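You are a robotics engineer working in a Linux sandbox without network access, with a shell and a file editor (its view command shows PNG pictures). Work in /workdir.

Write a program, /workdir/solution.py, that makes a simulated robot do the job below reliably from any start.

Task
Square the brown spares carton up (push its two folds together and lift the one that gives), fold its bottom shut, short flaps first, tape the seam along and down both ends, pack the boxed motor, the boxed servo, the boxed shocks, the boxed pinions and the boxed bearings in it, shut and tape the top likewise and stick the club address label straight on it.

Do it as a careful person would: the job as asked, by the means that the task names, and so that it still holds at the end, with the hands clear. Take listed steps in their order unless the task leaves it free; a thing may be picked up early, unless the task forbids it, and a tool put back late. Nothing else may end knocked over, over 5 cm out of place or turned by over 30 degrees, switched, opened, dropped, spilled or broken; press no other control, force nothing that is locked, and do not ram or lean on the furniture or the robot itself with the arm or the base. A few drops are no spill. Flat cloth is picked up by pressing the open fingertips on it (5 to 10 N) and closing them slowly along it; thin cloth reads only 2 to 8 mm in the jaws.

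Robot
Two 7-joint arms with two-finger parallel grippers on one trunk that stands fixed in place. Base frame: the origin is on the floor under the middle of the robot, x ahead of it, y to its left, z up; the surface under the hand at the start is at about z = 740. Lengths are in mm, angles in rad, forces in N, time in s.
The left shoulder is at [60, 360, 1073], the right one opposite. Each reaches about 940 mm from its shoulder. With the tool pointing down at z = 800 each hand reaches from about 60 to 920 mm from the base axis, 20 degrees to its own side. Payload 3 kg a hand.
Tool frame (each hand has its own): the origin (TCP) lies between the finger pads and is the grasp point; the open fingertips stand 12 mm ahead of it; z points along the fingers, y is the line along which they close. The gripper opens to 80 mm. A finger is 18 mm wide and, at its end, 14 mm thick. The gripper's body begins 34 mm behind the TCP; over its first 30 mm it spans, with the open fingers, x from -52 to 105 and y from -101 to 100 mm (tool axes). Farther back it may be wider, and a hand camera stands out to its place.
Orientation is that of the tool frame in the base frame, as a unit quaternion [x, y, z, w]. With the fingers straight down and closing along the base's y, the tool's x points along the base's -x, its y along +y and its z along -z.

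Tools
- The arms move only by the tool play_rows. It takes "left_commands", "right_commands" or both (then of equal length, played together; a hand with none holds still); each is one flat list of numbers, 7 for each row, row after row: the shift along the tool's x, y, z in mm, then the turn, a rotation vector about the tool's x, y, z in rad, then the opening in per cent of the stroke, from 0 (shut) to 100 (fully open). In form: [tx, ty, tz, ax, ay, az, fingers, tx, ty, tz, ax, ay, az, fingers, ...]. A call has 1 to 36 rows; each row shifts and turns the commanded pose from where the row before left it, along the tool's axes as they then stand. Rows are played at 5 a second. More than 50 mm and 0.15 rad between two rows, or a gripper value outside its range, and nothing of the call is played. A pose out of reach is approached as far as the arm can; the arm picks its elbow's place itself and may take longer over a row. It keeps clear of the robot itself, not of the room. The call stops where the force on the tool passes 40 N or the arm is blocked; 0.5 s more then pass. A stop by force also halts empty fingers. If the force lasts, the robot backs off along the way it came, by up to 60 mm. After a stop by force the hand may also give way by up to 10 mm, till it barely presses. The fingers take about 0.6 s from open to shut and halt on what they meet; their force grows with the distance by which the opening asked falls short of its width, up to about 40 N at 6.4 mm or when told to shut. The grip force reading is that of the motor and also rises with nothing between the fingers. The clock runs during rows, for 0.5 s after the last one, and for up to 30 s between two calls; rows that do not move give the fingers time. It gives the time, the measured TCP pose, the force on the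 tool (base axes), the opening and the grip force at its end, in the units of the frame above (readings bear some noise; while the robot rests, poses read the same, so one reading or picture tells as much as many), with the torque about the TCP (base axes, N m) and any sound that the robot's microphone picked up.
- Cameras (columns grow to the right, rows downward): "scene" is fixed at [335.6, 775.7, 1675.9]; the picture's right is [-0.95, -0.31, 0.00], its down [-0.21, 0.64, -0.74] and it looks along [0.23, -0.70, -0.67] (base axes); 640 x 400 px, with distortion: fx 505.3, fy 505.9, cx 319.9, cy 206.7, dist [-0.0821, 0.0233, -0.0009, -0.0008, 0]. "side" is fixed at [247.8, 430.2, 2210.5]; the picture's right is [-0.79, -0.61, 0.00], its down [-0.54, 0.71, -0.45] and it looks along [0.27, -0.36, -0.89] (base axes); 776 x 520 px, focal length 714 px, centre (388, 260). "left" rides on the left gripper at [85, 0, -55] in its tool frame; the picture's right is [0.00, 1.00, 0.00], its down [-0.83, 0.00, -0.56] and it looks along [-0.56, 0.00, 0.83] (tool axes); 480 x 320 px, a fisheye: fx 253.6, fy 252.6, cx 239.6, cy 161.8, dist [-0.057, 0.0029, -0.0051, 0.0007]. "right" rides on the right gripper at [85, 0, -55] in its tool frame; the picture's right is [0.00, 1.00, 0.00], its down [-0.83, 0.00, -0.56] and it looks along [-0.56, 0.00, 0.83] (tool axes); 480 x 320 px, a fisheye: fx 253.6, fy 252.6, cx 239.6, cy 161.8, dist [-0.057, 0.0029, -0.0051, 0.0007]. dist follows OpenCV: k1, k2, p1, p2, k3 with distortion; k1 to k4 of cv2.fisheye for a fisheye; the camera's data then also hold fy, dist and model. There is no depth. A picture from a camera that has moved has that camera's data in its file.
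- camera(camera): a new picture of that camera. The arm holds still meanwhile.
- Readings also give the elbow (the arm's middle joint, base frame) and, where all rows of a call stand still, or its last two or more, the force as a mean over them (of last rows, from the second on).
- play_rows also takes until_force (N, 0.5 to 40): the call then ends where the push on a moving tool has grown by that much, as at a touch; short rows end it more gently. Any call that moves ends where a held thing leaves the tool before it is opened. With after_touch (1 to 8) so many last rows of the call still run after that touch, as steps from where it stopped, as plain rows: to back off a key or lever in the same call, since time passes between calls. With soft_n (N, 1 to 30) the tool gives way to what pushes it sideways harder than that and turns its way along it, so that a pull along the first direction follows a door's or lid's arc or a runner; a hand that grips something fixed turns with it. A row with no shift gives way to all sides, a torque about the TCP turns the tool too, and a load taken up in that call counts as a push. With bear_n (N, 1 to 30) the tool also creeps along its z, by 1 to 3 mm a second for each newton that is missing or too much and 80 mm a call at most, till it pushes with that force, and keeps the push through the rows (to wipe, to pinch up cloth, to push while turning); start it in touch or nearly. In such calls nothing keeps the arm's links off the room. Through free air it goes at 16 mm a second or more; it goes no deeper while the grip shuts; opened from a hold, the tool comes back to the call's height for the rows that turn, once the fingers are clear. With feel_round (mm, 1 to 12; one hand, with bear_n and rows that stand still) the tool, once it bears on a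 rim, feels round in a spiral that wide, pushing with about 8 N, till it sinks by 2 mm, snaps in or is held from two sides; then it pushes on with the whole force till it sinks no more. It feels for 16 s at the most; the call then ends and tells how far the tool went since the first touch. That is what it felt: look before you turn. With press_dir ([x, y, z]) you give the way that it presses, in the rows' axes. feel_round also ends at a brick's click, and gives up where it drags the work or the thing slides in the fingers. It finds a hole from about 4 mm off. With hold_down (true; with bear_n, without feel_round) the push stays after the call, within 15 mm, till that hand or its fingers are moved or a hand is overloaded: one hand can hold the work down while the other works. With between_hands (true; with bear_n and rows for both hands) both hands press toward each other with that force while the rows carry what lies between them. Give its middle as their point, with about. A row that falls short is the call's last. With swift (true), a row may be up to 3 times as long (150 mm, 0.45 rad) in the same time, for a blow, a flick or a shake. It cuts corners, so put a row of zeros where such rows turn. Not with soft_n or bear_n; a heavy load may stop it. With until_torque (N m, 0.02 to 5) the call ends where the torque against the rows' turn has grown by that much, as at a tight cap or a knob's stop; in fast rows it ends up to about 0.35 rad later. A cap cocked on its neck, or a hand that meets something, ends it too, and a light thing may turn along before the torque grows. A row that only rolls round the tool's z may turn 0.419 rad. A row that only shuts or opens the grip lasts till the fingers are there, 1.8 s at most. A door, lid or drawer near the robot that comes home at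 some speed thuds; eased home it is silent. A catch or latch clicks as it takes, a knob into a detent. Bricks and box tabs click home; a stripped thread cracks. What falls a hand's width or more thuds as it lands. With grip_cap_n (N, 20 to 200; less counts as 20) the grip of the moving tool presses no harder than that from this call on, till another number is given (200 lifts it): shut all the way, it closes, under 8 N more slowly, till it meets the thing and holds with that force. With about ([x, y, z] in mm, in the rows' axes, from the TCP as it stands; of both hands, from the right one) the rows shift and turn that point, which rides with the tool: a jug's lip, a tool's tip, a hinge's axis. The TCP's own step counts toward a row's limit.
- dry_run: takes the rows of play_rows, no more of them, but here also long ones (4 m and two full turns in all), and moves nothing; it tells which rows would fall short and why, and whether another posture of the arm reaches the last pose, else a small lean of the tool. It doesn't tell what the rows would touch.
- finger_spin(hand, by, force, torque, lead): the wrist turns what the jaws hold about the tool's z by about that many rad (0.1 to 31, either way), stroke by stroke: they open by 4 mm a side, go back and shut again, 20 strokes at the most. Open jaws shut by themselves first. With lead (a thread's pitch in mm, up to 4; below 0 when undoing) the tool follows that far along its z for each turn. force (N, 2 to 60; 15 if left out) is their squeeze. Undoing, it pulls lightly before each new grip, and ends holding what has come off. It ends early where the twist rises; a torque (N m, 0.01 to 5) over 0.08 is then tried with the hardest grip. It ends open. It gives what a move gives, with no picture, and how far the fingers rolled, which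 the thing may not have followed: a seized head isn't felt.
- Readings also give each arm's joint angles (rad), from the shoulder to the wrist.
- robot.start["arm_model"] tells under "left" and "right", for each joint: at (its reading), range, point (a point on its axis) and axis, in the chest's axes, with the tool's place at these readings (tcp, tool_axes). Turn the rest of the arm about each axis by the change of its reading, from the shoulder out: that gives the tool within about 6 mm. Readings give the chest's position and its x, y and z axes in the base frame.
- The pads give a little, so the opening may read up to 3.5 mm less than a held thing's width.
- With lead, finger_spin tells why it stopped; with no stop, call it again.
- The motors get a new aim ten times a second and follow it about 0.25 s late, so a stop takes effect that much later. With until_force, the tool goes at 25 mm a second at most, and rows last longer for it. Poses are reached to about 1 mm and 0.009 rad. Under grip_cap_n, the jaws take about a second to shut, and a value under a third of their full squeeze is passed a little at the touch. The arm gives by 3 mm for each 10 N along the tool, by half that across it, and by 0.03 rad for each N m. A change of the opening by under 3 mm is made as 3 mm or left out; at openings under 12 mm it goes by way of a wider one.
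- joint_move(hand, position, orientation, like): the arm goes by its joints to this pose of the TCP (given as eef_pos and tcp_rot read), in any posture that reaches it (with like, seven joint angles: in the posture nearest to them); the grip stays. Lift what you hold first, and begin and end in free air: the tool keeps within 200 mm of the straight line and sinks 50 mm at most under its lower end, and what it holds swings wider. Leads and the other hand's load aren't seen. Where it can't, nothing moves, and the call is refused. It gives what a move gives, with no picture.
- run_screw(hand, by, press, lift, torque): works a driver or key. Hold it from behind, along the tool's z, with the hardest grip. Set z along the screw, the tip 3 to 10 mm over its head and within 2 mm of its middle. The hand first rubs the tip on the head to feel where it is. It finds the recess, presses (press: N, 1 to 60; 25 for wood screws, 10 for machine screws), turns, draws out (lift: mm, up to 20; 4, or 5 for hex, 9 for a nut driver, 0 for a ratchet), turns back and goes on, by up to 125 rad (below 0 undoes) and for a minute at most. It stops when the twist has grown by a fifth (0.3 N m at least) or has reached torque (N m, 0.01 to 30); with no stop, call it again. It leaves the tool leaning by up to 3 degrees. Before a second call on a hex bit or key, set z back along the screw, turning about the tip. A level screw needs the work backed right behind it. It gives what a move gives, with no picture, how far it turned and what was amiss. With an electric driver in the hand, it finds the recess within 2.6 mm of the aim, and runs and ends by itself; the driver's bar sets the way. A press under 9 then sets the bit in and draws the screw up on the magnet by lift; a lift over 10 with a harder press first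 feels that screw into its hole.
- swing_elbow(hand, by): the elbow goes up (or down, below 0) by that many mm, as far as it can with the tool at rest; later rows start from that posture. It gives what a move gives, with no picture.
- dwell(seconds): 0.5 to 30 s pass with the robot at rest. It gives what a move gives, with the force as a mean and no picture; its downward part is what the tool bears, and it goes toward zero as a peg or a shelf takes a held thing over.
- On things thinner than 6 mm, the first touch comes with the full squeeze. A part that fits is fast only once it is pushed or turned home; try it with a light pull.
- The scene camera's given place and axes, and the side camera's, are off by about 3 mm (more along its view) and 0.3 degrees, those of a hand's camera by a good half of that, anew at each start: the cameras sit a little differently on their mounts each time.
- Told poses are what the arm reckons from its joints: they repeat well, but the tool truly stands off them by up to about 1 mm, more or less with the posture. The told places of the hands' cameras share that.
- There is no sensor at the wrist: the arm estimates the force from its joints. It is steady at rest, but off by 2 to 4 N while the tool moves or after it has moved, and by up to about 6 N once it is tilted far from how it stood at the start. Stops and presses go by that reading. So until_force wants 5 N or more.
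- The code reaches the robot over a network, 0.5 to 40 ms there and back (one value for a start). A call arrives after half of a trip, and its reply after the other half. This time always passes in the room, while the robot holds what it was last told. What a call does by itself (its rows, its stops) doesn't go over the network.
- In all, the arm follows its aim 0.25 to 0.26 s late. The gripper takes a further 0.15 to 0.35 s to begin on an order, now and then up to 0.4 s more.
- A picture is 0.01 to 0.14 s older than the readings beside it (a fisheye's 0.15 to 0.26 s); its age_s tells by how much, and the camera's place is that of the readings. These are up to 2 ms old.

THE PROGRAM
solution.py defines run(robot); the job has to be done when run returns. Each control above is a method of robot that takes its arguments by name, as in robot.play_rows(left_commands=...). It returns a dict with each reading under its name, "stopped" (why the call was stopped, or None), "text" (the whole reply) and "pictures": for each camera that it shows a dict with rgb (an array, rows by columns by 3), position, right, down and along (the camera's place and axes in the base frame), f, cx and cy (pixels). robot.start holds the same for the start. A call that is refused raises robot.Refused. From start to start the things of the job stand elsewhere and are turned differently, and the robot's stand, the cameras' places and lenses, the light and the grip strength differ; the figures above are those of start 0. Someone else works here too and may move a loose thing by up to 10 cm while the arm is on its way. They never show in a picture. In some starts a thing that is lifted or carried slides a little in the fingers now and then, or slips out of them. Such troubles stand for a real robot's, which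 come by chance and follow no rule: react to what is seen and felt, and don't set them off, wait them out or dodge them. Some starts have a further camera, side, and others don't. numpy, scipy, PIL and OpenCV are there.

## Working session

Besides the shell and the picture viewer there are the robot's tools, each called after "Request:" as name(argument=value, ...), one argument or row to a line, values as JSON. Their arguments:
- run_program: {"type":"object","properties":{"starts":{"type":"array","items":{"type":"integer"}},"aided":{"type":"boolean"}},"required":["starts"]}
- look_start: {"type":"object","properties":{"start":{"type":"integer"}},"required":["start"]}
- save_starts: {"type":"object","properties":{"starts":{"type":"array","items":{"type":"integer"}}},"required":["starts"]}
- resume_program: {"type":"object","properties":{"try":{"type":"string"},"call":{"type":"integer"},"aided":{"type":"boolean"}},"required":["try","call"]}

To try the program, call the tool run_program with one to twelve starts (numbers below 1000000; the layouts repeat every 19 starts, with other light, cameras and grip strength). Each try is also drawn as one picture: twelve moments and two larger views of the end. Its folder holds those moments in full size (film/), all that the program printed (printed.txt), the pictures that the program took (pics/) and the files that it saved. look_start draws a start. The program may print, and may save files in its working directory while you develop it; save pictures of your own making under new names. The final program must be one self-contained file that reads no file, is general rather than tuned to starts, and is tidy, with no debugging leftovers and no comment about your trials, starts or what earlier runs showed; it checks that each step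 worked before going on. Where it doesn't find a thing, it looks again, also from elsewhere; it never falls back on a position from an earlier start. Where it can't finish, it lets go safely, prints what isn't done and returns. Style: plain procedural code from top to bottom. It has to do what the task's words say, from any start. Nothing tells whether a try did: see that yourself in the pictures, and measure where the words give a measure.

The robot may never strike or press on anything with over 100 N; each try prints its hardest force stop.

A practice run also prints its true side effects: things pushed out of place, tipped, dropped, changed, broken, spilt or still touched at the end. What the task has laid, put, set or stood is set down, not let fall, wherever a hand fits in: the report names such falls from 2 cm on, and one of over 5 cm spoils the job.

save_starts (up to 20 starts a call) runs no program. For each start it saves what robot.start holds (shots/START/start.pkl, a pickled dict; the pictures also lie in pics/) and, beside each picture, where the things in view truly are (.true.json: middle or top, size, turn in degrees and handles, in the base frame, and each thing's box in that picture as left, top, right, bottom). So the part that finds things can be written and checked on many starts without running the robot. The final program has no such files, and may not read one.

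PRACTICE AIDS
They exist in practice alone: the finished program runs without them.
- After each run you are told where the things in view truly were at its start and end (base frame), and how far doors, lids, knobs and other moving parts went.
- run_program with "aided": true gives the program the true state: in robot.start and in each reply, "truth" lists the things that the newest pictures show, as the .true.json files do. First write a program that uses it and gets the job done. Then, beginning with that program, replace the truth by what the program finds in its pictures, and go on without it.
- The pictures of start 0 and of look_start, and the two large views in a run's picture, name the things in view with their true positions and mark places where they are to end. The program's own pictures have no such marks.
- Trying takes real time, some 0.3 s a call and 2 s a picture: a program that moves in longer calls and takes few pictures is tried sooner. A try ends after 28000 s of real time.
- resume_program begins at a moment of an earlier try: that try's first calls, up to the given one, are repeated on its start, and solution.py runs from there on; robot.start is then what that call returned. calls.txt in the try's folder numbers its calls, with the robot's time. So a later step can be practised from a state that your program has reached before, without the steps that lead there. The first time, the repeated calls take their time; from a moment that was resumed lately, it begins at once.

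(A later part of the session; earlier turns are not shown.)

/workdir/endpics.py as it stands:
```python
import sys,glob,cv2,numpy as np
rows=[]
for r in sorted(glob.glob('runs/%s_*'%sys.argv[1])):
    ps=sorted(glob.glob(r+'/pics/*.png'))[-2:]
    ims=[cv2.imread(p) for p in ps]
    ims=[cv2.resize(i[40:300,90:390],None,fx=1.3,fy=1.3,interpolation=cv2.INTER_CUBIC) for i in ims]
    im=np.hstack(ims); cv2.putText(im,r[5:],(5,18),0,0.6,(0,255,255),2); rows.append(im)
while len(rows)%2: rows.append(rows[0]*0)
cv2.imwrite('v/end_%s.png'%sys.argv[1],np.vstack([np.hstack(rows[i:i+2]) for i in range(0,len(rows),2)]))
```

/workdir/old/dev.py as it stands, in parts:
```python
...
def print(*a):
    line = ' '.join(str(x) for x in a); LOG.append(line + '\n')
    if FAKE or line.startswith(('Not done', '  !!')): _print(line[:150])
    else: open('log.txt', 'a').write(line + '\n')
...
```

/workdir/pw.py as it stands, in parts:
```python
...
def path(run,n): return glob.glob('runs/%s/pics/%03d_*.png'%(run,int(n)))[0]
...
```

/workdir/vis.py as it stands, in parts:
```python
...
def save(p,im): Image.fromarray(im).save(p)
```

Request:
run_program(
  starts=[233,234,236,237,242,243],
)

```text
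start 233: the program ran to its end; ended at 1133 s after 590 calls; force stops 0; side effects: boxed servo was let fall 4 cm into its place; boxed shocks was let fall 2 cm into its place; picture: runs/114_start233/film.png
truly, at the start (base frame, mm): boxed motor middle [590.0, 178.0, 760.0], turned 47.0 degrees; brown spares carton inside top [597.0, -45.0, 813.0], turned -156.0 degrees; boxed servo middle [493.0, 48.0, 753.0], turned -78.0 degrees; boxed shocks middle [732.0, 63.0, 751.0], turned 36.0 degrees; boxed pinions middle [610.0, 102.0, 750.0], turned -93.0 degrees; boxed bearings middle [410.0, 19.0, 752.0], turned -55.0 degrees; club address label middle [817.0, 186.0, 815.0], turned -97.0 degrees; blue battery strap middle [598.0, 255.0, 747.0], turned 0.0 degrees; rear left buggy wheel middle [533.0, 415.0, 802.0], turned to -0.0 degrees (shut 0.0, open 360.0); long stick pack middle [578.0, 319.0, 752.0], turned 0.0 degrees; red finned motor clamp middle [732.0, 257.0, 757.0], turned -90.0 degrees; red tape gun middle [636.0, -353.0, 769.0], turned 14.0 degrees; rear right buggy wheel middle [707.0, 415.0, 802.0], turned to -0.0 degrees (shut 0.0, open 360.0); silver buggy motor middle [712.0, 321.0, 758.0], turned 0.0 degrees; brown spares carton left top flap middle [676.0, -149.0, 748.0], turned to 0.0 degrees (shut 90.0, open 0.0); brown spares carton front top flap middle [650.0, -165.0, 742.0], turned to 0.0 degrees (shut 90.0, open 0.0)
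truly, at the end (base frame, mm): brown spares carton middle [563.0, -145.0, 792.0], turned 178.0 degrees; boxed motor middle [563.0, -115.0, 767.0], turned 87.0 degrees; brown spares carton inside top [566.0, -73.0, 748.0], turned 178.0 degrees; boxed servo middle [565.0, -61.0, 756.0], turned -92.0 degrees; boxed shocks middle [566.0, -60.0, 780.0], turned 87.0 degrees; boxed pinions middle [564.0, -113.0, 797.0], turned -1.0 degrees; boxed bearings middle [566.0, -63.0, 803.0], turned -2.0 degrees; club address label middle [563.0, -48.0, 845.0], turned -92.0 degrees; brown spares carton front top flap middle [564.0, -109.0, 843.0], turned to 90.3 degrees (shut 90.0, open 0.0); long stick pack middle [578.0, 319.0, 752.0], turned 0.0 degrees; blue battery strap middle [598.0, 255.0, 747.0], turned 0.0 degrees; brown spares carton back top flap middle [562.0, -37.0, 843.0], turned to 90.3 degrees (shut 90.0, open 0.0); red tape gun middle [635.0, -349.0, 769.0], turned 15.0 degrees; yellow capped oil middle [586.0, -532.0, 791.0], turned -90.0 degrees; brown spares carton back wall middle [564.0, -1.0, 792.0], turned to 92.0 degrees (shut 90.0, open 0.0); brown spares carton right top flap middle [497.0, -69.0, 839.0], turned to 90.0 degrees (shut 90.0, open 0.0)
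truly, parts that move: rear left buggy wheel turns from 0 (shut) to 360 (open) degrees: -0 at the start, -0 to -0 on the way, -0 at the end; rear right buggy wheel turns from 0 (shut) to 360 (open) degrees: -0 at the start, -0 to -0 on the way, -0 at the end; brown spares carton left top flap turns from 90 (shut) to 0 (open) degrees: 0 at the start, -84.1 to 149.3 on the way, 90.2 at the end; brown spares carton front top flap turns from 90 (shut) to 0 (open) degrees: 0 at the start, -121.1 to 90.4 on the way, 90.3 at the end; brown spares carton back top flap turns from 90 (shut) to 0 (open) degrees: 0 at the start, -121.7 to 90.4 on the way, 90.3 at the end; brown spares carton left wall turns from 90 (shut) to 0 (open) degrees: 2 at the start, 2 to 99 on the way, 88 at the end; brown spares carton left bottom flap turns from 90 (shut) to 0 (open) degrees: 0 at the start, 0 to 146.3 on the way, 89.7 at the end; brown spares carton front bottom flap turns from 90 (shut) to 0 (open) degrees: 0 at the start, -93.9 to 90.4 on the way, 90 at the end

start 234: the program ran to its end; ended at 1155 s after 611 calls; force stops 0; side effects: boxed motor was let fall 3 cm into its place; boxed servo was let fall 4 cm into its place; boxed shocks was let fall 2 cm into its place; picture: runs/114_start234/film.png
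truly, at the start (base frame, mm): brown spares carton middle [641.0, -80.0, 742.0], turned -78.0 degrees; boxed motor middle [519.0, 142.0, 760.0], turned 39.0 degrees; brown spares carton inside top [597.0, -90.0, 813.0], turned -78.0 degrees; boxed servo middle [512.0, 43.0, 753.0], turned 109.0 degrees; boxed shocks middle [655.0, 166.0, 751.0], turned -78.0 degrees; boxed pinions middle [695.0, 87.0, 750.0], turned -89.0 degrees; boxed bearings middle [634.0, 76.0, 752.0], turned 177.0 degrees; club address label middle [857.0, 144.0, 815.0], turned -88.0 degrees; rear left buggy wheel middle [583.0, 415.0, 802.0], turned to -0.0 degrees (shut 0.0, open 360.0); long stick pack middle [628.0, 319.0, 752.0], turned 0.0 degrees; rear right buggy wheel middle [757.0, 415.0, 802.0], turned to -0.0 degrees (shut 0.0, open 360.0); blue battery strap middle [648.0, 255.0, 747.0], turned 0.0 degrees; brown spares carton back bottom flap middle [586.0, -235.0, 751.0], turned to 0.0 degrees (shut 90.0, open 0.0); brown spares carton right bottom flap middle [597.0, -264.0, 744.0], turned to -0.0 degrees (shut 90.0, open 0.0); brown spares carton back wall middle [671.0, -217.0, 751.0], turned to 178.0 degrees (shut 90.0, open 0.0); silver buggy motor middle [762.0, 321.0, 758.0], turned 0.0 degrees
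truly, at the end (base frame, mm): brown spares carton middle [559.0, -144.0, 792.0], turned 177.0 degrees; boxed motor middle [559.0, -109.0, 767.0], turned 87.0 degrees; brown spares carton inside top [563.0, -72.0, 748.0], turned 177.0 degrees; boxed servo middle [561.0, -56.0, 756.0], turned 88.0 degrees; boxed shocks middle [562.0, -57.0, 780.0], turned -93.0 degrees; boxed pinions middle [559.0, -108.0, 797.0], turned 177.0 degrees; boxed bearings middle [560.0, -56.0, 803.0], turned 177.0 degrees; club address label middle [563.0, -44.0, 845.0], turned -92.0 degrees; brown spares carton back top flap middle [559.0, -36.0, 843.0], turned to 90.2 degrees (shut 90.0, open 0.0); rear left buggy wheel middle [583.0, 415.0, 802.0], turned to -0.0 degrees (shut 0.0, open 360.0); brown spares carton front top flap middle [561.0, -108.0, 843.0], turned to 90.2 degrees (shut 90.0, open 0.0); brown spares carton back wall middle [560.0, 0.0, 792.0], turned to 92.7 degrees (shut 90.0, open 0.0); brown spares carton right top flap middle [494.0, -67.0, 839.0], turned to 89.9 degrees (shut 90.0, open 0.0); long stick pack middle [628.0, 319.0, 752.0], turned 0.0 degrees; blue battery strap middle [648.0, 255.0, 747.0], turned 0.0 degrees; yellow capped oil middle [636.0, -532.0, 791.0], turned -90.0 degrees
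truly, parts that move: rear left buggy wheel turns from 0 (shut) to 360 (open) degrees: -0 at the start, -0 to -0 on the way, -0 at the end; rear right buggy wheel turns from 0 (shut) to 360 (open) degrees: -0 at the start, -0 to -0 on the way, -0 at the end; brown spares carton back bottom flap turns from 90 (shut) to 0 (open) degrees: 0 at the start, -92.1 to 90.3 on the way, 90 at the end; brown spares carton right bottom flap turns from 90 (shut) to 0 (open) degrees: -0 at the start, -0 to 148.3 on the way, 89.7 at the end; brown spares carton back wall turns from 90 (shut) to 0 (open) degrees: 178 at the start, 45.9 to 178 on the way, 92.7 at the end; brown spares carton front bottom flap turns from 90 (shut) to 0 (open) degrees: 0 at the start, -94.2 to 90.4 on the way, 90 at the end; brown spares carton left wall turns from 90 (shut) to 0 (open) degrees: 2 at the start, 2 to 134.1 on the way, 87.3 at the end; brown spares carton left bottom flap turns from 90 (shut) to 0 (open) degrees: 0 at the start, 0 to 145.2 on the way, 89.7 at the end

start 236: the program ran to its end; ended at 1083 s after 563 calls; force stops 0; side effects: boxed motor was let fall 2 cm into its place; boxed servo was let fall 4 cm into its place; boxed shocks was let fall 2 cm into its place; picture: runs/114_start236/film.png
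truly, at the start (base frame, mm): brown spares carton middle [549.0, -82.0, 742.0], turned -92.0 degrees; boxed motor middle [483.0, 188.0, 760.0], turned 128.0 degrees; brown spares carton inside top [504.0, -81.0, 813.0], turned -92.0 degrees; boxed servo middle [605.0, 142.0, 753.0], turned -39.0 degrees; boxed shocks middle [710.0, 103.0, 751.0], turned 34.0 degrees; boxed pinions middle [419.0, 65.0, 750.0], turned -47.0 degrees; boxed bearings middle [762.0, -72.0, 752.0], turned -163.0 degrees; club address label middle [848.0, 153.0, 815.0], turned -89.0 degrees; brown spares carton back wall middle [544.0, -222.0, 751.0], turned to 178.0 degrees (shut 90.0, open 0.0); brown spares carton back top flap middle [630.0, -225.0, 751.0], turned to 0.0 degrees (shut 90.0, open 0.0); brown spares carton right wall middle [543.0, -253.0, 744.0], turned to 2.0 degrees (shut 90.0, open 0.0); brown spares carton right top flap middle [625.0, -255.0, 744.0], turned to -0.0 degrees (shut 90.0, open 0.0); brown spares carton back bottom flap middle [458.0, -219.0, 751.0], turned to 0.0 degrees (shut 90.0, open 0.0); brown spares carton right bottom flap middle [461.0, -250.0, 744.0], turned to -0.0 degrees (shut 90.0, open 0.0); rear left buggy wheel middle [533.0, 415.0, 802.0], turned to -0.0 degrees (shut 0.0, open 360.0); red tape gun middle [674.0, -398.0, 769.0], turned 10.0 degrees
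truly, at the end (base frame, mm): brown spares carton middle [549.0, -136.0, 792.0], turned 176.0 degrees; boxed motor middle [548.0, -107.0, 765.0], turned 86.0 degrees; brown spares carton inside top [554.0, -65.0, 748.0], turned 176.0 degrees; boxed servo middle [550.0, -48.0, 756.0], turned 87.0 degrees; boxed shocks middle [551.0, -51.0, 780.0], turned 86.0 degrees; boxed pinions middle [551.0, -104.0, 795.0], turned -3.0 degrees; boxed bearings middle [551.0, -50.0, 803.0], turned -4.0 degrees; club address label middle [553.0, -36.0, 845.0], turned -93.0 degrees; brown spares carton back top flap middle [550.0, -28.0, 843.0], turned to 90.2 degrees (shut 90.0, open 0.0); long stick pack middle [578.0, 319.0, 752.0], turned 0.0 degrees; blue battery strap middle [598.0, 255.0, 747.0], turned 0.0 degrees; yellow capped oil middle [586.0, -532.0, 791.0], turned -90.0 degrees; brown spares carton front top flap middle [551.0, -101.0, 843.0], turned to 90.3 degrees (shut 90.0, open 0.0); brown spares carton back wall middle [552.0, 7.0, 792.0], turned to 92.7 degrees (shut 90.0, open 0.0); brown spares carton right top flap middle [484.0, -59.0, 839.0], turned to 89.9 degrees (shut 90.0, open 0.0); red tape gun middle [682.0, -359.0, 769.0], turned 10.0 degrees
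truly, parts that move: brown spares carton back wall turns from 90 (shut) to 0 (open) degrees: 178 at the start, 45.8 to 178 on the way, 92.7 at the end; brown spares carton back top flap turns from 90 (shut) to 0 (open) degrees: 0 at the start, -121.5 to 90.3 on the way, 90.2 at the end; brown spares carton right wall turns from 90 (shut) to 0 (open) degrees: 2 at the start, 2 to 134.2 on the way, 87.3 at the end; brown spares carton right top flap turns from 90 (shut) to 0 (open) degrees: -0 at the start, -83.4 to 147.1 on the way, 89.9 at the end; brown spares carton back bottom flap turns from 90 (shut) to 0 (open) degrees: 0 at the start, -92.9 to 90.3 on the way, 90 at the end; brown spares carton right bottom flap turns from 90 (shut) to 0 (open) degrees: -0 at the start, -0 to 146.3 on the way, 89.7 at the end; rear left buggy wheel turns from 0 (shut) to 360 (open) degrees: -0 at the start, -0 to -0 on the way, -0 at the end; rear right buggy wheel turns from 0 (shut) to 360 (open) degrees: -0 at the start, -0 to -0 on the way, -0 at the end

start 237: the program ran to its end; ended at 1166 s after 611 calls; force stops 0; side effects: boxed motor was let fall 2 cm into its place; boxed servo was let fall 4 cm into its place; picture: runs/114_start237/film.png
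truly, at the start (base frame, mm): brown spares carton middle [613.0, -239.0, 742.0], turned -145.0 degrees; boxed motor middle [610.0, 8.0, 760.0], turned -67.0 degrees; brown spares carton inside top [588.0, -202.0, 813.0], turned -145.0 degrees; boxed servo middle [677.0, 86.0, 753.0], turned -75.0 degrees; boxed shocks middle [428.0, 19.0, 751.0], turned -86.0 degrees; boxed pinions middle [787.0, -48.0, 750.0], turned 72.0 degrees; boxed bearings middle [703.0, -5.0, 752.0], turned 173.0 degrees; club address label middle [849.0, 87.0, 815.0], turned -89.0 degrees; brown spares carton back wall middle [498.0, -318.0, 751.0], turned to 178.0 degrees (shut 90.0, open 0.0); brown spares carton right wall middle [473.0, -336.0, 744.0], turned to 2.0 degrees (shut 90.0, open 0.0); brown spares carton back bottom flap middle [449.0, -247.0, 751.0], turned to 0.0 degrees (shut 90.0, open 0.0); brown spares carton back top flap middle [547.0, -390.0, 751.0], turned to 0.0 degrees (shut 90.0, open 0.0); red finned motor clamp middle [782.0, 157.0, 757.0], turned -90.0 degrees; blue battery strap middle [648.0, 155.0, 747.0], turned 0.0 degrees; silver buggy motor middle [762.0, 221.0, 758.0], turned 0.0 degrees; rear right buggy wheel middle [757.0, 315.0, 802.0], turned to -0.0 degrees (shut 0.0, open 360.0)
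truly, at the end (base frame, mm): brown spares carton middle [551.0, -240.0, 792.0], turned 176.0 degrees; boxed motor middle [551.0, -200.0, 765.0], turned -94.0 degrees; brown spares carton inside top [556.0, -168.0, 748.0], turned 176.0 degrees; boxed servo middle [551.0, -151.0, 756.0], turned -93.0 degrees; boxed shocks middle [552.0, -147.0, 780.0], turned -94.0 degrees; boxed pinions middle [550.0, -205.0, 795.0], turned -5.0 degrees; boxed bearings middle [551.0, -147.0, 803.0], turned -4.0 degrees; club address label middle [558.0, -140.0, 845.0], turned -94.0 degrees; brown spares carton back top flap middle [551.0, -131.0, 843.0], turned to 90.3 degrees (shut 90.0, open 0.0); rear left buggy wheel middle [583.0, 315.0, 802.0], turned to -0.0 degrees (shut 0.0, open 360.0); brown spares carton front top flap middle [553.0, -204.0, 843.0], turned to 90.3 degrees (shut 90.0, open 0.0); brown spares carton back wall middle [554.0, -96.0, 792.0], turned to 92.8 degrees (shut 90.0, open 0.0); brown spares carton right top flap middle [486.0, -162.0, 838.0], turned to 91.7 degrees (shut 90.0, open 0.0); red tape gun middle [654.0, -477.0, 769.0], turned 6.0 degrees; long stick pack middle [628.0, 219.0, 752.0], turned 0.0 degrees; blue battery strap middle [648.0, 155.0, 747.0], turned 0.0 degrees
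truly, parts that move: brown spares carton back wall turns from 90 (shut) to 0 (open) degrees: 178 at the start, 47 to 178 on the way, 92.8 at the end; brown spares carton right wall turns from 90 (shut) to 0 (open) degrees: 2 at the start, 2 to 133 on the way, 87.2 at the end; brown spares carton back bottom flap turns from 90 (shut) to 0 (open) degrees: 0 at the start, -92.4 to 90.3 on the way, 90 at the end; brown spares carton back top flap turns from 90 (shut) to 0 (open) degrees: 0 at the start, -122.9 to 90.4 on the way, 90.3 at the end; rear right buggy wheel turns from 0 (shut) to 360 (open) degrees: -0 at the start, -0 to -0 on the way, -0 at the end; rear left buggy wheel turns from 0 (shut) to 360 (open) degrees: -0 at the start, -0 to -0 on the way, -0 at the end; brown spares carton left bottom flap turns from 90 (shut) to 0 (open) degrees: 0 at the start, 0 to 147.5 on the way, 89.7 at the end; brown spares carton left wall turns from 90 (shut) to 0 (open) degrees: 2 at the start, 2 to 133 on the way, 87.2 at the end

start 242: the program ran to its end; ended at 1347 s after 687 calls; force stops 0; side effects: boxed shocks was let fall 2 cm into its place; picture: runs/114_start242/film.png
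truly, at the start (base frame, mm): brown spares carton middle [595.0, -179.0, 742.0], turned -102.0 degrees; boxed motor middle [651.0, 67.0, 760.0], turned 166.0 degrees; brown spares carton inside top [552.0, -170.0, 813.0], turned -102.0 degrees; boxed servo middle [446.0, -32.0, 753.0], turned -113.0 degrees; boxed shocks middle [681.0, -21.0, 751.0], turned 115.0 degrees; boxed pinions middle [583.0, -11.0, 750.0], turned -76.0 degrees; boxed bearings middle [759.0, -115.0, 752.0], turned 88.0 degrees; club address label middle [806.0, 46.0, 815.0], turned -87.0 degrees; brown spares carton back bottom flap middle [482.0, -298.0, 751.0], turned to 0.0 degrees (shut 90.0, open 0.0); brown spares carton right bottom flap middle [480.0, -329.0, 744.0], turned to -0.0 degrees (shut 90.0, open 0.0); brown spares carton back wall middle [567.0, -316.0, 751.0], turned to 178.0 degrees (shut 90.0, open 0.0); brown spares carton right wall middle [561.0, -346.0, 744.0], turned to 2.0 degrees (shut 90.0, open 0.0); blue battery strap middle [598.0, 155.0, 747.0], turned 0.0 degrees; long stick pack middle [578.0, 219.0, 752.0], turned 0.0 degrees; rear left buggy wheel middle [533.0, 315.0, 802.0], turned to -0.0 degrees (shut 0.0, open 360.0); brown spares carton front bottom flap middle [511.0, -161.0, 742.0], turned to 0.0 degrees (shut 90.0, open 0.0)
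truly, at the end (base frame, mm): brown spares carton middle [557.0, -250.0, 792.0], turned 178.0 degrees; boxed motor middle [557.0, -216.0, 765.0], turned -92.0 degrees; brown spares carton inside top [560.0, -178.0, 748.0], turned 178.0 degrees; boxed servo middle [557.0, -163.0, 756.0], turned -93.0 degrees; boxed shocks middle [556.0, -165.0, 780.0], turned 88.0 degrees; boxed pinions middle [557.0, -218.0, 795.0], turned -2.0 degrees; boxed bearings middle [557.0, -171.0, 803.0], turned 179.0 degrees; club address label middle [560.0, -152.0, 845.0], turned -92.0 degrees; brown spares carton front top flap middle [559.0, -214.0, 843.0], turned to 90.2 degrees (shut 90.0, open 0.0); red tape gun middle [619.0, -490.0, 769.0], turned -1.0 degrees; long stick pack middle [578.0, 219.0, 752.0], turned 0.0 degrees; blue battery strap middle [598.0, 155.0, 747.0], turned 0.0 degrees; yellow capped oil middle [586.0, -632.0, 791.0], turned -90.0 degrees; brown spares carton back top flap middle [557.0, -142.0, 843.0], turned to 90.2 degrees (shut 90.0, open 0.0); brown spares carton right top flap middle [492.0, -174.0, 839.0], turned to 89.9 degrees (shut 90.0, open 0.0); brown spares carton back wall middle [559.0, -106.0, 792.0], turned to 91.7 degrees (shut 90.0, open 0.0)
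truly, parts that move: brown spares carton back bottom flap turns from 90 (shut) to 0 (open) degrees: 0 at the start, -93.5 to 90.3 on the way, 90 at the end; brown spares carton right bottom flap turns from 90 (shut) to 0 (open) degrees: -0 at the start, -0 to 144 on the way, 89.7 at the end; brown spares carton back wall turns from 90 (shut) to 0 (open) degrees: 178 at the start, 46.1 to 178 on the way, 91.7 at the end; brown spares carton right wall turns from 90 (shut) to 0 (open) degrees: 2 at the start, 2 to 133.9 on the way, 88.3 at the end; rear left buggy wheel turns from 0 (shut) to 360 (open) degrees: -0 at the start, -0 to -0 on the way, -0 at the end; brown spares carton front bottom flap turns from 90 (shut) to 0 (open) degrees: 0 at the start, -93.3 to 90.3 on the way, 90 at the end; rear right buggy wheel turns from 0 (shut) to 360 (open) degrees: -0 at the start, -0 to -0 on the way, -0 at the end; brown spares carton back top flap turns from 90 (shut) to 0 (open) degrees: 0 at the start, -119.9 to 90.3 on the way, 90.2 at the end

start 243: the program ran to its end; ended at 1104 s after 586 calls; force stops 0; side effects: boxed motor was let fall 2 cm into its place; boxed servo was let fall 3 cm into its place; picture: runs/114_start243/film.png
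truly, at the start (base frame, mm): boxed motor middle [652.0, 113.0, 760.0], turned -123.0 degrees; brown spares carton inside top [514.0, 4.0, 813.0], turned 163.0 degrees; boxed servo middle [551.0, 191.0, 753.0], turned -69.0 degrees; boxed shocks middle [409.0, 191.0, 751.0], turned 15.0 degrees; boxed pinions middle [674.0, -18.0, 750.0], turned 155.0 degrees; boxed bearings middle [706.0, -174.0, 752.0], turned 137.0 degrees; club address label middle [802.0, 149.0, 815.0], turned -92.0 degrees; brown spares carton left top flap middle [506.0, -126.0, 748.0], turned to 0.0 degrees (shut 90.0, open 0.0); rear left buggy wheel middle [533.0, 415.0, 802.0], turned to -0.0 degrees (shut 0.0, open 360.0); brown spares carton front top flap middle [476.0, -121.0, 742.0], turned to 0.0 degrees (shut 90.0, open 0.0); brown spares carton left wall middle [530.0, -47.0, 748.0], turned to 2.0 degrees (shut 90.0, open 0.0); long stick pack middle [578.0, 319.0, 752.0], turned 0.0 degrees; blue battery strap middle [598.0, 255.0, 747.0], turned 0.0 degrees; brown spares carton left bottom flap middle [554.0, 32.0, 748.0], turned to 0.0 degrees (shut 90.0, open 0.0); brown spares carton back top flap middle [342.0, -80.0, 751.0], turned to 0.0 degrees (shut 90.0, open 0.0); brown spares carton front bottom flap middle [527.0, 44.0, 742.0], turned to 0.0 degrees (shut 90.0, open 0.0)
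truly, at the end (base frame, mm): brown spares carton middle [561.0, -143.0, 792.0], turned 179.0 degrees; boxed motor middle [561.0, -114.0, 765.0], turned -92.0 degrees; brown spares carton inside top [563.0, -71.0, 748.0], turned 179.0 degrees; boxed servo middle [564.0, -55.0, 758.0], turned -90.0 degrees; boxed shocks middle [561.0, -56.0, 782.0], turned 90.0 degrees; boxed pinions middle [562.0, -107.0, 795.0], turned 179.0 degrees; boxed bearings middle [562.0, -58.0, 805.0], turned 1.0 degrees; club address label middle [559.0, -43.0, 845.0], turned -92.0 degrees; rear left buggy wheel middle [533.0, 415.0, 802.0], turned to -0.0 degrees (shut 0.0, open 360.0); long stick pack middle [578.0, 319.0, 752.0], turned 0.0 degrees; blue battery strap middle [598.0, 255.0, 747.0], turned 0.0 degrees; brown spares carton back top flap middle [562.0, -35.0, 843.0], turned to 90.3 degrees (shut 90.0, open 0.0); brown spares carton front top flap middle [562.0, -107.0, 843.0], turned to 90.3 degrees (shut 90.0, open 0.0); yellow capped oil middle [586.0, -532.0, 791.0], turned -90.0 degrees; brown spares carton back wall middle [563.0, 1.0, 792.0], turned to 90.5 degrees (shut 90.0, open 0.0); red tape gun middle [651.0, -368.0, 769.0], turned 13.0 degrees
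truly, parts that move: brown spares carton left top flap turns from 90 (shut) to 0 (open) degrees: 0 at the start, -83.6 to 147.2 on the way, 90 at the end; rear left buggy wheel turns from 0 (shut) to 360 (open) degrees: -0 at the start, -0 to -0 on the way, -0 at the end; brown spares carton front top flap turns from 90 (shut) to 0 (open) degrees: 0 at the start, -124.4 to 90.4 on the way, 90.3 at the end; brown spares carton left wall turns from 90 (shut) to 0 (open) degrees: 2 at the start, 2 to 135 on the way, 89.5 at the end; brown spares carton left bottom flap turns from 90 (shut) to 0 (open) degrees: 0 at the start, 0 to 140.4 on the way, 89.7 at the end; brown spares carton back top flap turns from 90 (shut) to 0 (open) degrees: 0 at the start, -119.2 to 90.4 on the way, 90.3 at the end; brown spares carton front bottom flap turns from 90 (shut) to 0 (open) degrees: 0 at the start, -94.7 to 90.4 on the way, 90 at the end; brown spares carton back bottom flap turns from 90 (shut) to 0 (open) degrees: 0 at the start, -92.1 to 90.3 on the way, 90 at the end
```

```bash
cd /workdir; for r in runs/114_*; do echo "== $r"; cat $r/printed.txt; done; python endpics.py 114; cmp solution.py old/v112/solution.py && cmp solution.py runs/114_start233/solution.py && echo same
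python - <<'E'
import glob,re
for r in sorted(glob.glob('runs/11[234]_*')):
    L=[l.split() for l in open(r+'/calls.txt')]
    names=[l[3] for l in L if len(l)>3]
    extra=set(' '.join(l[4:]) for l in L if len(l)>4)
    print(r[5:],len(L),'swing',names.count('swing_elbow'),'joint',names.count('joint_move'),'cams',names.count('camera'),list(extra)[:3])
E
ls runs/114_start242/pics | head -5
```

```text
== runs/114_start233
== runs/114_start234
== runs/114_start236
== runs/114_start237
== runs/114_start242
== runs/114_start243
same
112_start221 574 swing 0 joint 10 cams 71 []
112_start222 785 swing 1 joint 10 cams 107 []
112_start229 636 swing 1 joint 8 cams 85 []
112_start231 585 swing 0 joint 10 cams 74 []
112_start244 559 swing 0 joint 11 cams 68 []
112_start246 710 swing 0 joint 7 cams 93 []
113_start230 574 swing 0 joint 10 cams 70 []
113_start232 556 swing 0 joint 9 cams 68 []
113_start235 571 swing 0 joint 10 cams 69 []
113_start238 672 swing 0 joint 8 cams 84 []
113_start239 622 swing 0 joint 10 cams 75 []
113_start245 604 swing 0 joint 11 cams 74 []
114_start233 590 swing 0 joint 9 cams 72 []
114_start234 611 swing 0 joint 9 cams 78 []
114_start236 563 swing 0 joint 7 cams 69 []
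114_start237 611 swing 0 joint 11 cams 74 []
114_start242 687 swing 1 joint 11 cams 91 []
114_start243 586 swing 0 joint 8 cams 74 []
000_left.json
000_left.png
000_right.json
000_right.png
000_scene.json
```

View /workdir/v/end_114.png

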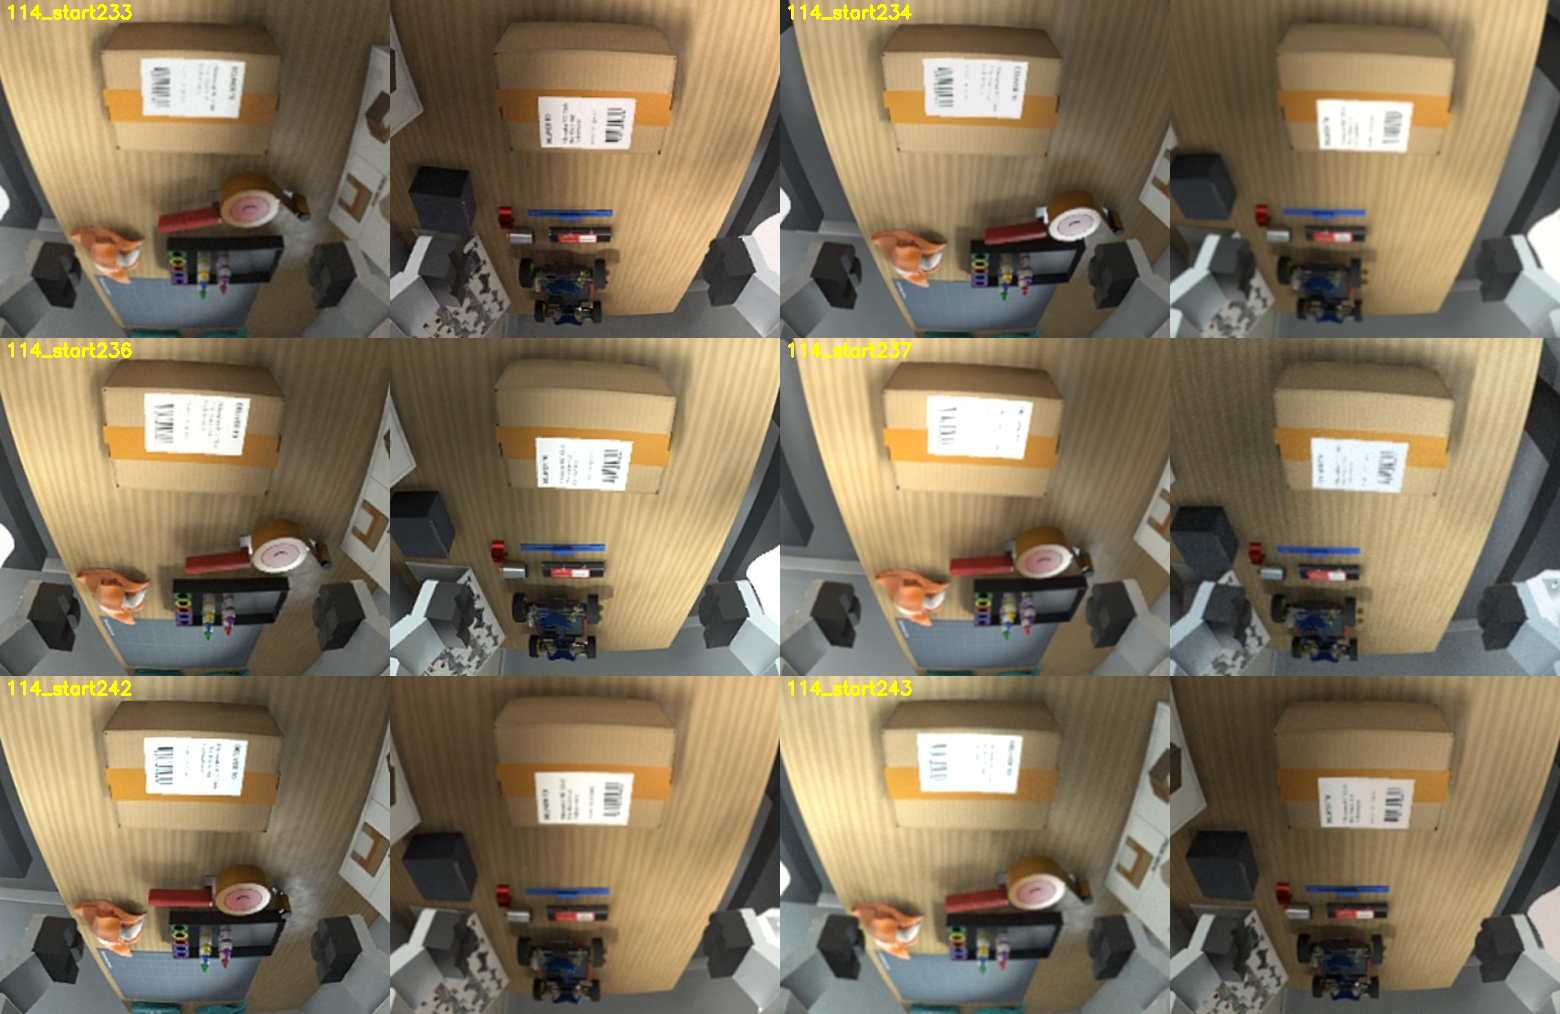

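```bash
cd /workdir && python - <<'E'
import glob
for r in ['112_start222','112_start229','112_start246','113_start238','114_start242','114_start234','113_start239']:
    L=[l.split() for l in open('runs/'+r+'/calls.txt')]
    cams=[(int(l[0]),float(l[1])) for l in L if l[3]=='camera']
    pics=sorted(p.split('/')[-1][:-4] for p in glob.glob('runs/'+r+'/pics/*.png') if not p.split('/')[-1].startswith('000'))
    print(r,'swing at',[l[1] for l in L if l[3]=='swing_elbow'])
    print(' '.join('%s%s@%d'%(p.split('_')[0].lstrip('0'),p.split('_')[1][0],t) for p,(_,t) in zip(pics,cams)))
E
cat pw.py
```

```text
112_start222 swing at ['1325.2']
5l@5 6r@5 9l@9 10r@10 17l@48 34l@71 52l@102 62l@114 79l@139 96l@162 110l@185 122l@202 133l@219 150l@256 165l@286 178l@317 194l@340 195r@340 206l@361 207r@361 228l@420 229r@420 244l@454 245r@454 256l@479 257r@479 268l@501 269r@501 286l@547 287r@547 299l@578 300r@578 304r@588 320r@615 364r@668 368r@672 379l@690 380r@690 384r@698 399l@734 400r@734 412l@761 413r@761 429l@799 430r@799 435l@813 445l@832 446r@832 452l@841 459l@849 460r@849 465l@859 480l@883 481r@883 486l@891 493l@901 494r@901 499l@909 514l@932 515r@932 520l@940 534l@963 535r@963 540l@971 552l@989 553r@989 558l@997 569l@1015 570r@1015 575l@1023 590l@1047 591r@1047 596l@1057 610l@1080 611r@1080 627l@1122 628r@1122 641l@1157 642r@1157 646r@1167 664l@1200 665r@1200 669r@1207 674l@1216 675r@1216 678l@1220 679r@1220 691l@1265 692r@1265 696r@1273 701l@1283 702r@1283 705l@1288 706r@1288 722l@1344 723r@1344 728r@1351 743r@1378 785r@1430 788r@1434 799l@1452 800r@1452 804r@1459 809l@1469 817l@1484 840l@1523 841r@1523
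112_start229 swing at ['582.6']
4l@4 5r@5 9l@9 10r@9 16l@45 35l@71 54l@98 72l@127 91r@155 112l@195 113r@195 124l@214 125r@214 146l@269 147r@269 163l@302 164r@302 175l@327 176r@327 187l@348 188r@348 205l@393 206r@393 218l@425 219r@425 224r@435 243l@469 244r@469 248r@477 253l@486 254r@486 257l@490 258r@490 271l@529 272r@529 277r@537 281l@546 282r@546 285l@550 286r@550 304l@601 305r@601 309r@608 325r@635 368r@688 371r@691 383l@709 384r@709 389r@720 404l@757 405r@757 417l@784 418r@784 433l@824 434r@824 440l@835 454l@858 455r@858 460l@867 475l@890 476r@890 481l@899 496l@922 497r@922 502l@930 516l@953 517r@953 522l@962 537l@987 538r@987 554l@1029 555r@1029 567l@1064 568r@1064 572r@1073 588r@1101 632r@1155 635r@1158 646l@1175 647r@1175 651r@1183 656l@1193 665l@1209 687l@1246 688r@1246
112_start246 swing at []
5l@5 6r@5 9l@9 10r@9 17l@48 30l@67 40l@78 58l@100 75l@122 94l@154 113l@183 122l@197 139r@228 156l@263 157r@263 168l@284 169r@284 181l@303 182r@303 203l@358 204r@358 219l@389 220r@389 231l@413 232r@413 243l@433 244r@433 261l@478 262r@478 274l@510 275r@510 279r@520 295r@548 340r@602 343r@605 355l@622 356r@622 360r@630 375l@665 376r@665 388l@691 389r@691 405l@729 406r@730 411l@743 425l@766 426r@766 432l@776 444l@796 445r@797 450l@806 458l@817 459r@817 464l@825 471l@835 472r@835 477l@843 492l@865 493r@865 498l@873 510l@892 511r@892 516l@899 524l@910 525r@910 530l@920 536l@929 553l@962 554r@962 559l@970 574l@998 575r@998 581l@1008 595l@1031 596r@1031 601r@1041 616l@1065 617r@1065 632l@1108 633r@1108 646l@1143 647r@1143 651r@1153 667r@1182 710r@1236 714r@1240 725l@1259 726r@1259 730r@1268 735l@1279 743l@1293 766l@1331 767r@1332
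113_start238 swing at []
4l@4 5r@5 9l@9 10r@9 17l@41 35l@65 52l@87 62l@97 81l@127 100l@158 117l@188 134r@221 151l@251 152r@251 163l@271 164r@271 185l@327 186r@327 202l@361 203r@361 215l@389 216r@389 227l@409 228r@409 245l@454 246r@454 258l@487 259r@487 264r@496 276l@526 277r@526 281r@534 297r@562 343r@617 346r@619 357l@636 358r@636 362r@644 377l@678 378r@678 390l@704 391r@704 407l@742 408r@742 413l@753 428l@777 429r@777 434l@786 445l@804 446r@804 451l@813 465l@836 466r@836 472l@845 487l@872 488r@873 493l@880 506l@897 507r@897 512l@904 526l@926 527r@927 532r@933 539r@940 557l@974 558r@975 563r@985 578l@1010 579r@1010 595l@1050 596r@1050 608l@1083 609r@1083 613r@1093 629r@1123 672r@1177 675r@1180 686l@1197 687r@1197 691r@1205 696l@1214 705l@1229 727l@1267 728r@1267
114_start242 swing at ['678.2']
4l@4 5r@5 9l@9 10r@9 16l@47 36l@77 55r@104 72r@133 81r@144 101l@179 117l@206 134l@233 150l@266 151r@266 163l@284 164r@284 184l@337 185r@338 201l@370 202r@370 213l@394 214r@394 225l@415 226r@415 243l@458 244r@458 256l@491 257r@491 261r@501 273l@527 274r@527 278r@535 299l@570 300r@570 304r@577 308l@585 309r@585 312l@589 313r@589 326l@629 327r@629 332r@636 336l@646 337r@646 340l@651 341r@651 358l@694 359r@694 363r@702 379r@731 421r@784 424r@787 436l@805 437r@805 442r@814 457l@846 458r@846 469l@872 470r@872 486l@907 487r@907 492l@917 508l@946 509r@946 514l@956 529l@980 530r@980 535l@988 549l@1012 550r@1012 555l@1022 570l@1045 571r@1045 577r@1056 593l@1086 594r@1086 609l@1127 610r@1127 623l@1159 624r@1159 628r@1167 643r@1197 684r@1249 687r@1253 698l@1270 699r@1270 705r@1281 710l@1291 718l@1305 740l@1343 741r@1343
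114_start234 swing at []
5l@5 6r@5 9l@9 10r@9 16l@45 34l@70 54l@97 73l@128 90l@154 107l@183 108r@183 119l@202 121r@202 142l@259 143r@259 159l@293 160r@294 172l@319 173r@319 184l@340 185r@340 202l@387 203r@387 216l@418 217r@418 221r@428 237r@455 281r@509 284r@512 296l@529 297r@529 301r@536 316l@568 317r@568 329l@593 330r@594 346l@629 347r@629 353l@641 363l@659 364r@659 369l@667 377l@676 378r@676 383l@686 389l@695 406l@723 407r@723 412l@732 427l@757 428r@757 433l@766 448l@790 449r@790 454l@800 468l@823 469r@823 476l@834 490l@858 491r@858 496l@868 511l@894 512r@894 528l@936 529r@936 541l@968 542r@968 547r@976 562r@1005 606r@1060 609r@1063 621l@1081 622r@1081 627r@1090 632l@1098 640l@1113 663l@1151 664r@1151
113_start239 swing at []
5l@5 6r@5 9l@9 10r@9 17l@44 35l@69 55r@101 71r@126 81r@136 101l@171 119r@203 134r@231 151l@265 152r@265 163l@281 164r@281 184l@336 185r@336 201l@371 202r@371 213l@396 214r@396 225l@416 226r@416 243l@463 244r@463 256l@496 257r@496 261r@506 277r@534 324r@591 327r@595 339l@613 340r@613 345r@624 360l@660 361r@661 373l@689 374r@689 390l@729 391r@729 396l@743 411l@765 412r@765 417l@773 432l@796 433r@796 438r@804 452l@826 453r@826 459l@836 473l@859 474r@859 479r@868 486r@880 505l@921 506r@921 511r@930 525l@952 526r@953 542l@993 543r@993 556l@1027 557r@1027 561r@1038 576r@1068 619r@1124 622r@1127 634l@1145 635r@1145 639r@1153 644l@1163 652l@1178 675l@1216 676r@1216
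import glob,sys,json,numpy as np
from PIL import Image, ImageDraw
def path(run,n): return glob.glob('runs/%s/pics/%03d_*.png'%(run,int(n)))[0]
def picture(run,n):
    f=path(run,n); d=json.load(open(f[:-4]+'.json')); d['rgb']=np.array(Image.open(f).convert('RGB')); return d
if __name__=='__main__':
    run=sys.argv[1]; ns=sys.argv[2:]; cols=min(3,len(ns)) if len(ns)!=4 else 2
    W=Image.new('RGB',(480*cols,320*((len(ns)+cols-1)//cols)))
    for i,n in enumerate(ns):
        im=Image.open(path(run,n)).convert('RGB'); ImageDraw.Draw(im).text((4,4),n,fill=(255,255,0)); W.paste(im,(480*(i%cols),320*(i//cols)))
    W.save('v/a.png')
```

```bash
cd /workdir && python - <<'E'
from pw import *
sets=[('112_start222',[646,665,669,696]),('112_start229',[224,244,248,277]),('114_start242',[278,300,304,332]),('112_start222',[435,446,452,460]),('112_start246',[432,445,450,459])]
W=Image.new('RGB',(400*4,267*len(sets)))
for j,(run,ns) in enumerate(sets):
    for i,n in enumerate(ns):
        im=Image.open(path(run,n)).convert('RGB').resize((400,267)); ImageDraw.Draw(im).text((4,4),run+' %d'%n,fill=(255,255,0)); W.paste(im,(400*i,267*j))
W.save('v/a.png')
E
```

```text
(no output)
```

View /workdir/v/a.png

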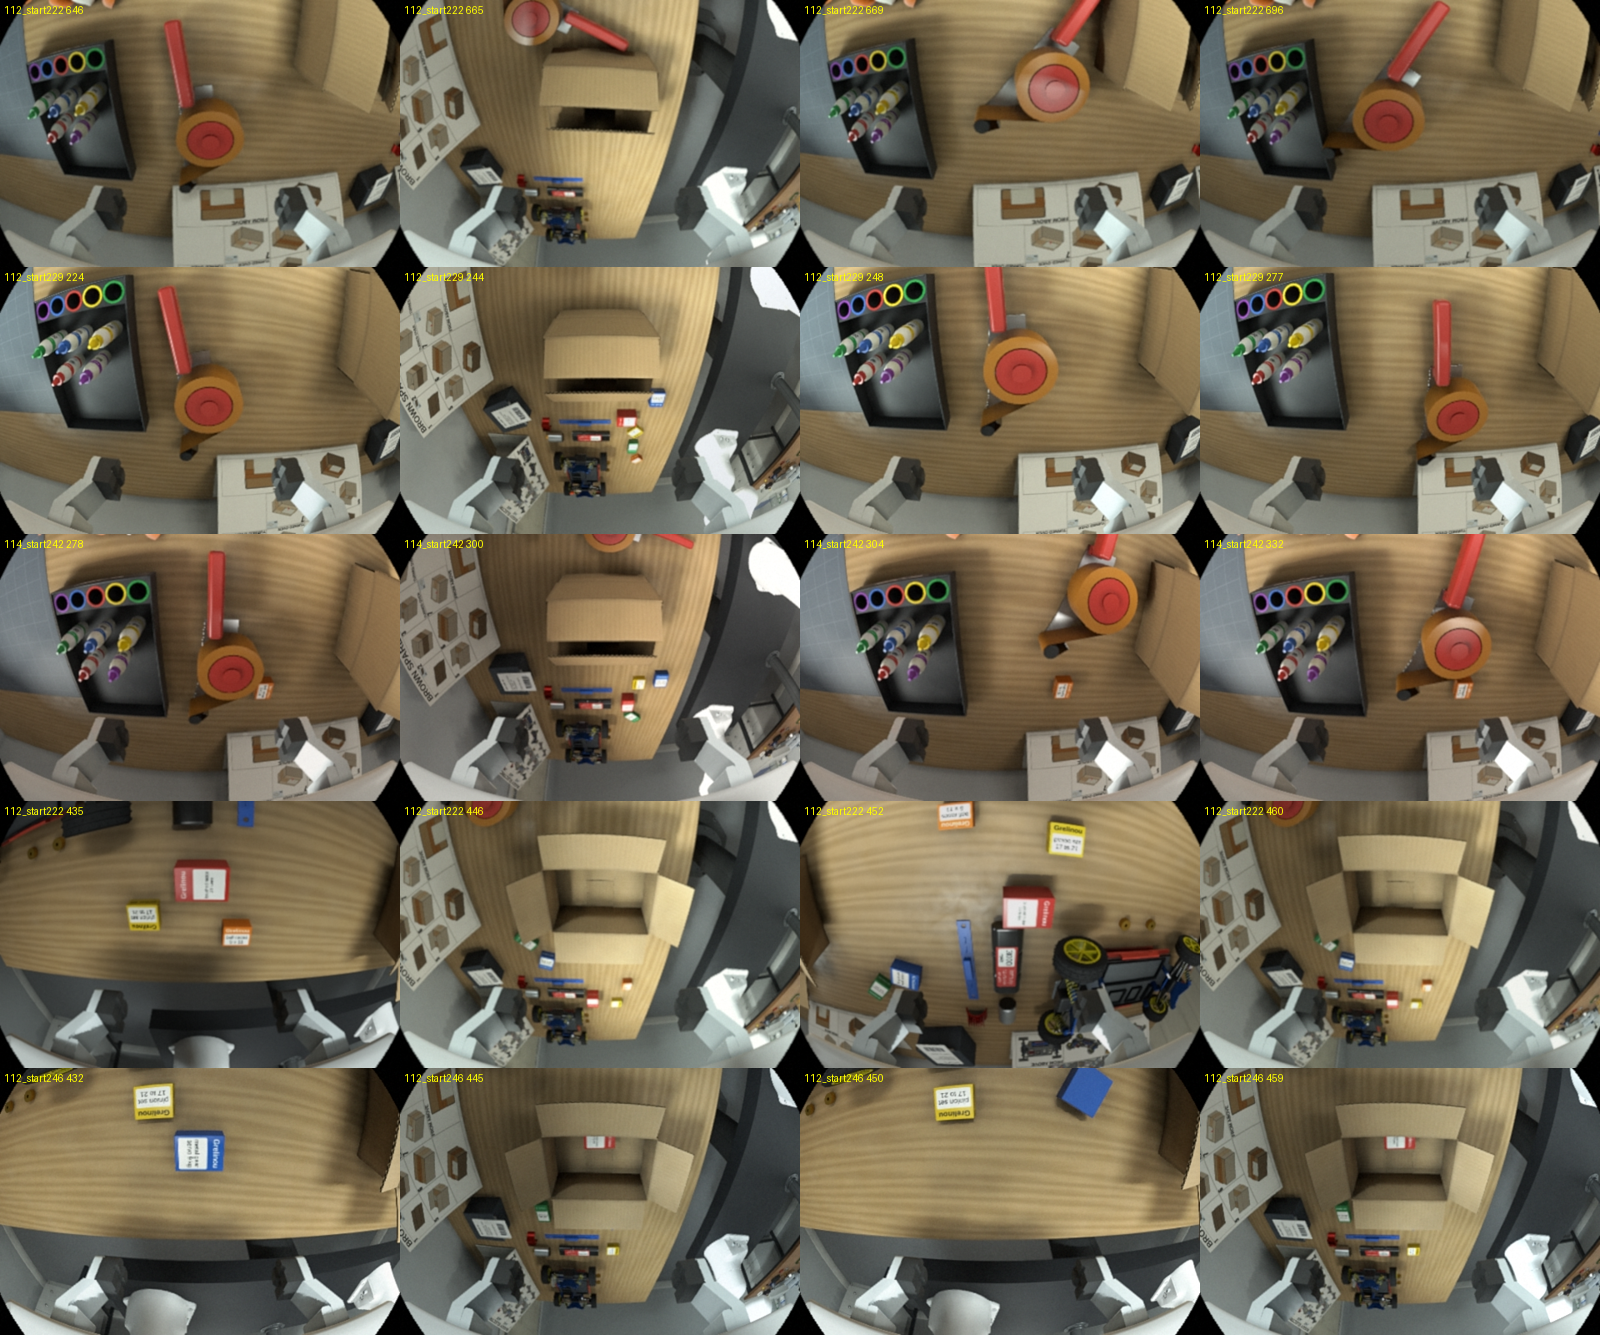

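```bash
cd /workdir && python - <<'E'
from pw import *
sets=[('114_start234',[353,364,369,389]),('113_start238',[434,446,451,493]),('113_start238',[264,277,281,691]),('114_start237',[])]
import glob
W=Image.new('RGB',(400*4,267*3))
for j,(run,ns) in enumerate(sets[:3]):
    for i,n in enumerate(ns):
        im=Image.open(path(run,n)).convert('RGB').resize((400,267)); ImageDraw.Draw(im).text((4,4),run+' %d'%n,fill=(255,255,0)); W.paste(im,(400*i,267*j))
W.save('v/a.png')
E
ls runs/114_start237/film
```

```text
00_0s.png
01_65s.png
02_103s.png
03_131s.png
04_182s.png
05_257s.png
06_382s.png
07_537s.png
08_736s.png
09_863s.png
10_1010s.png
11_1166s.png
```

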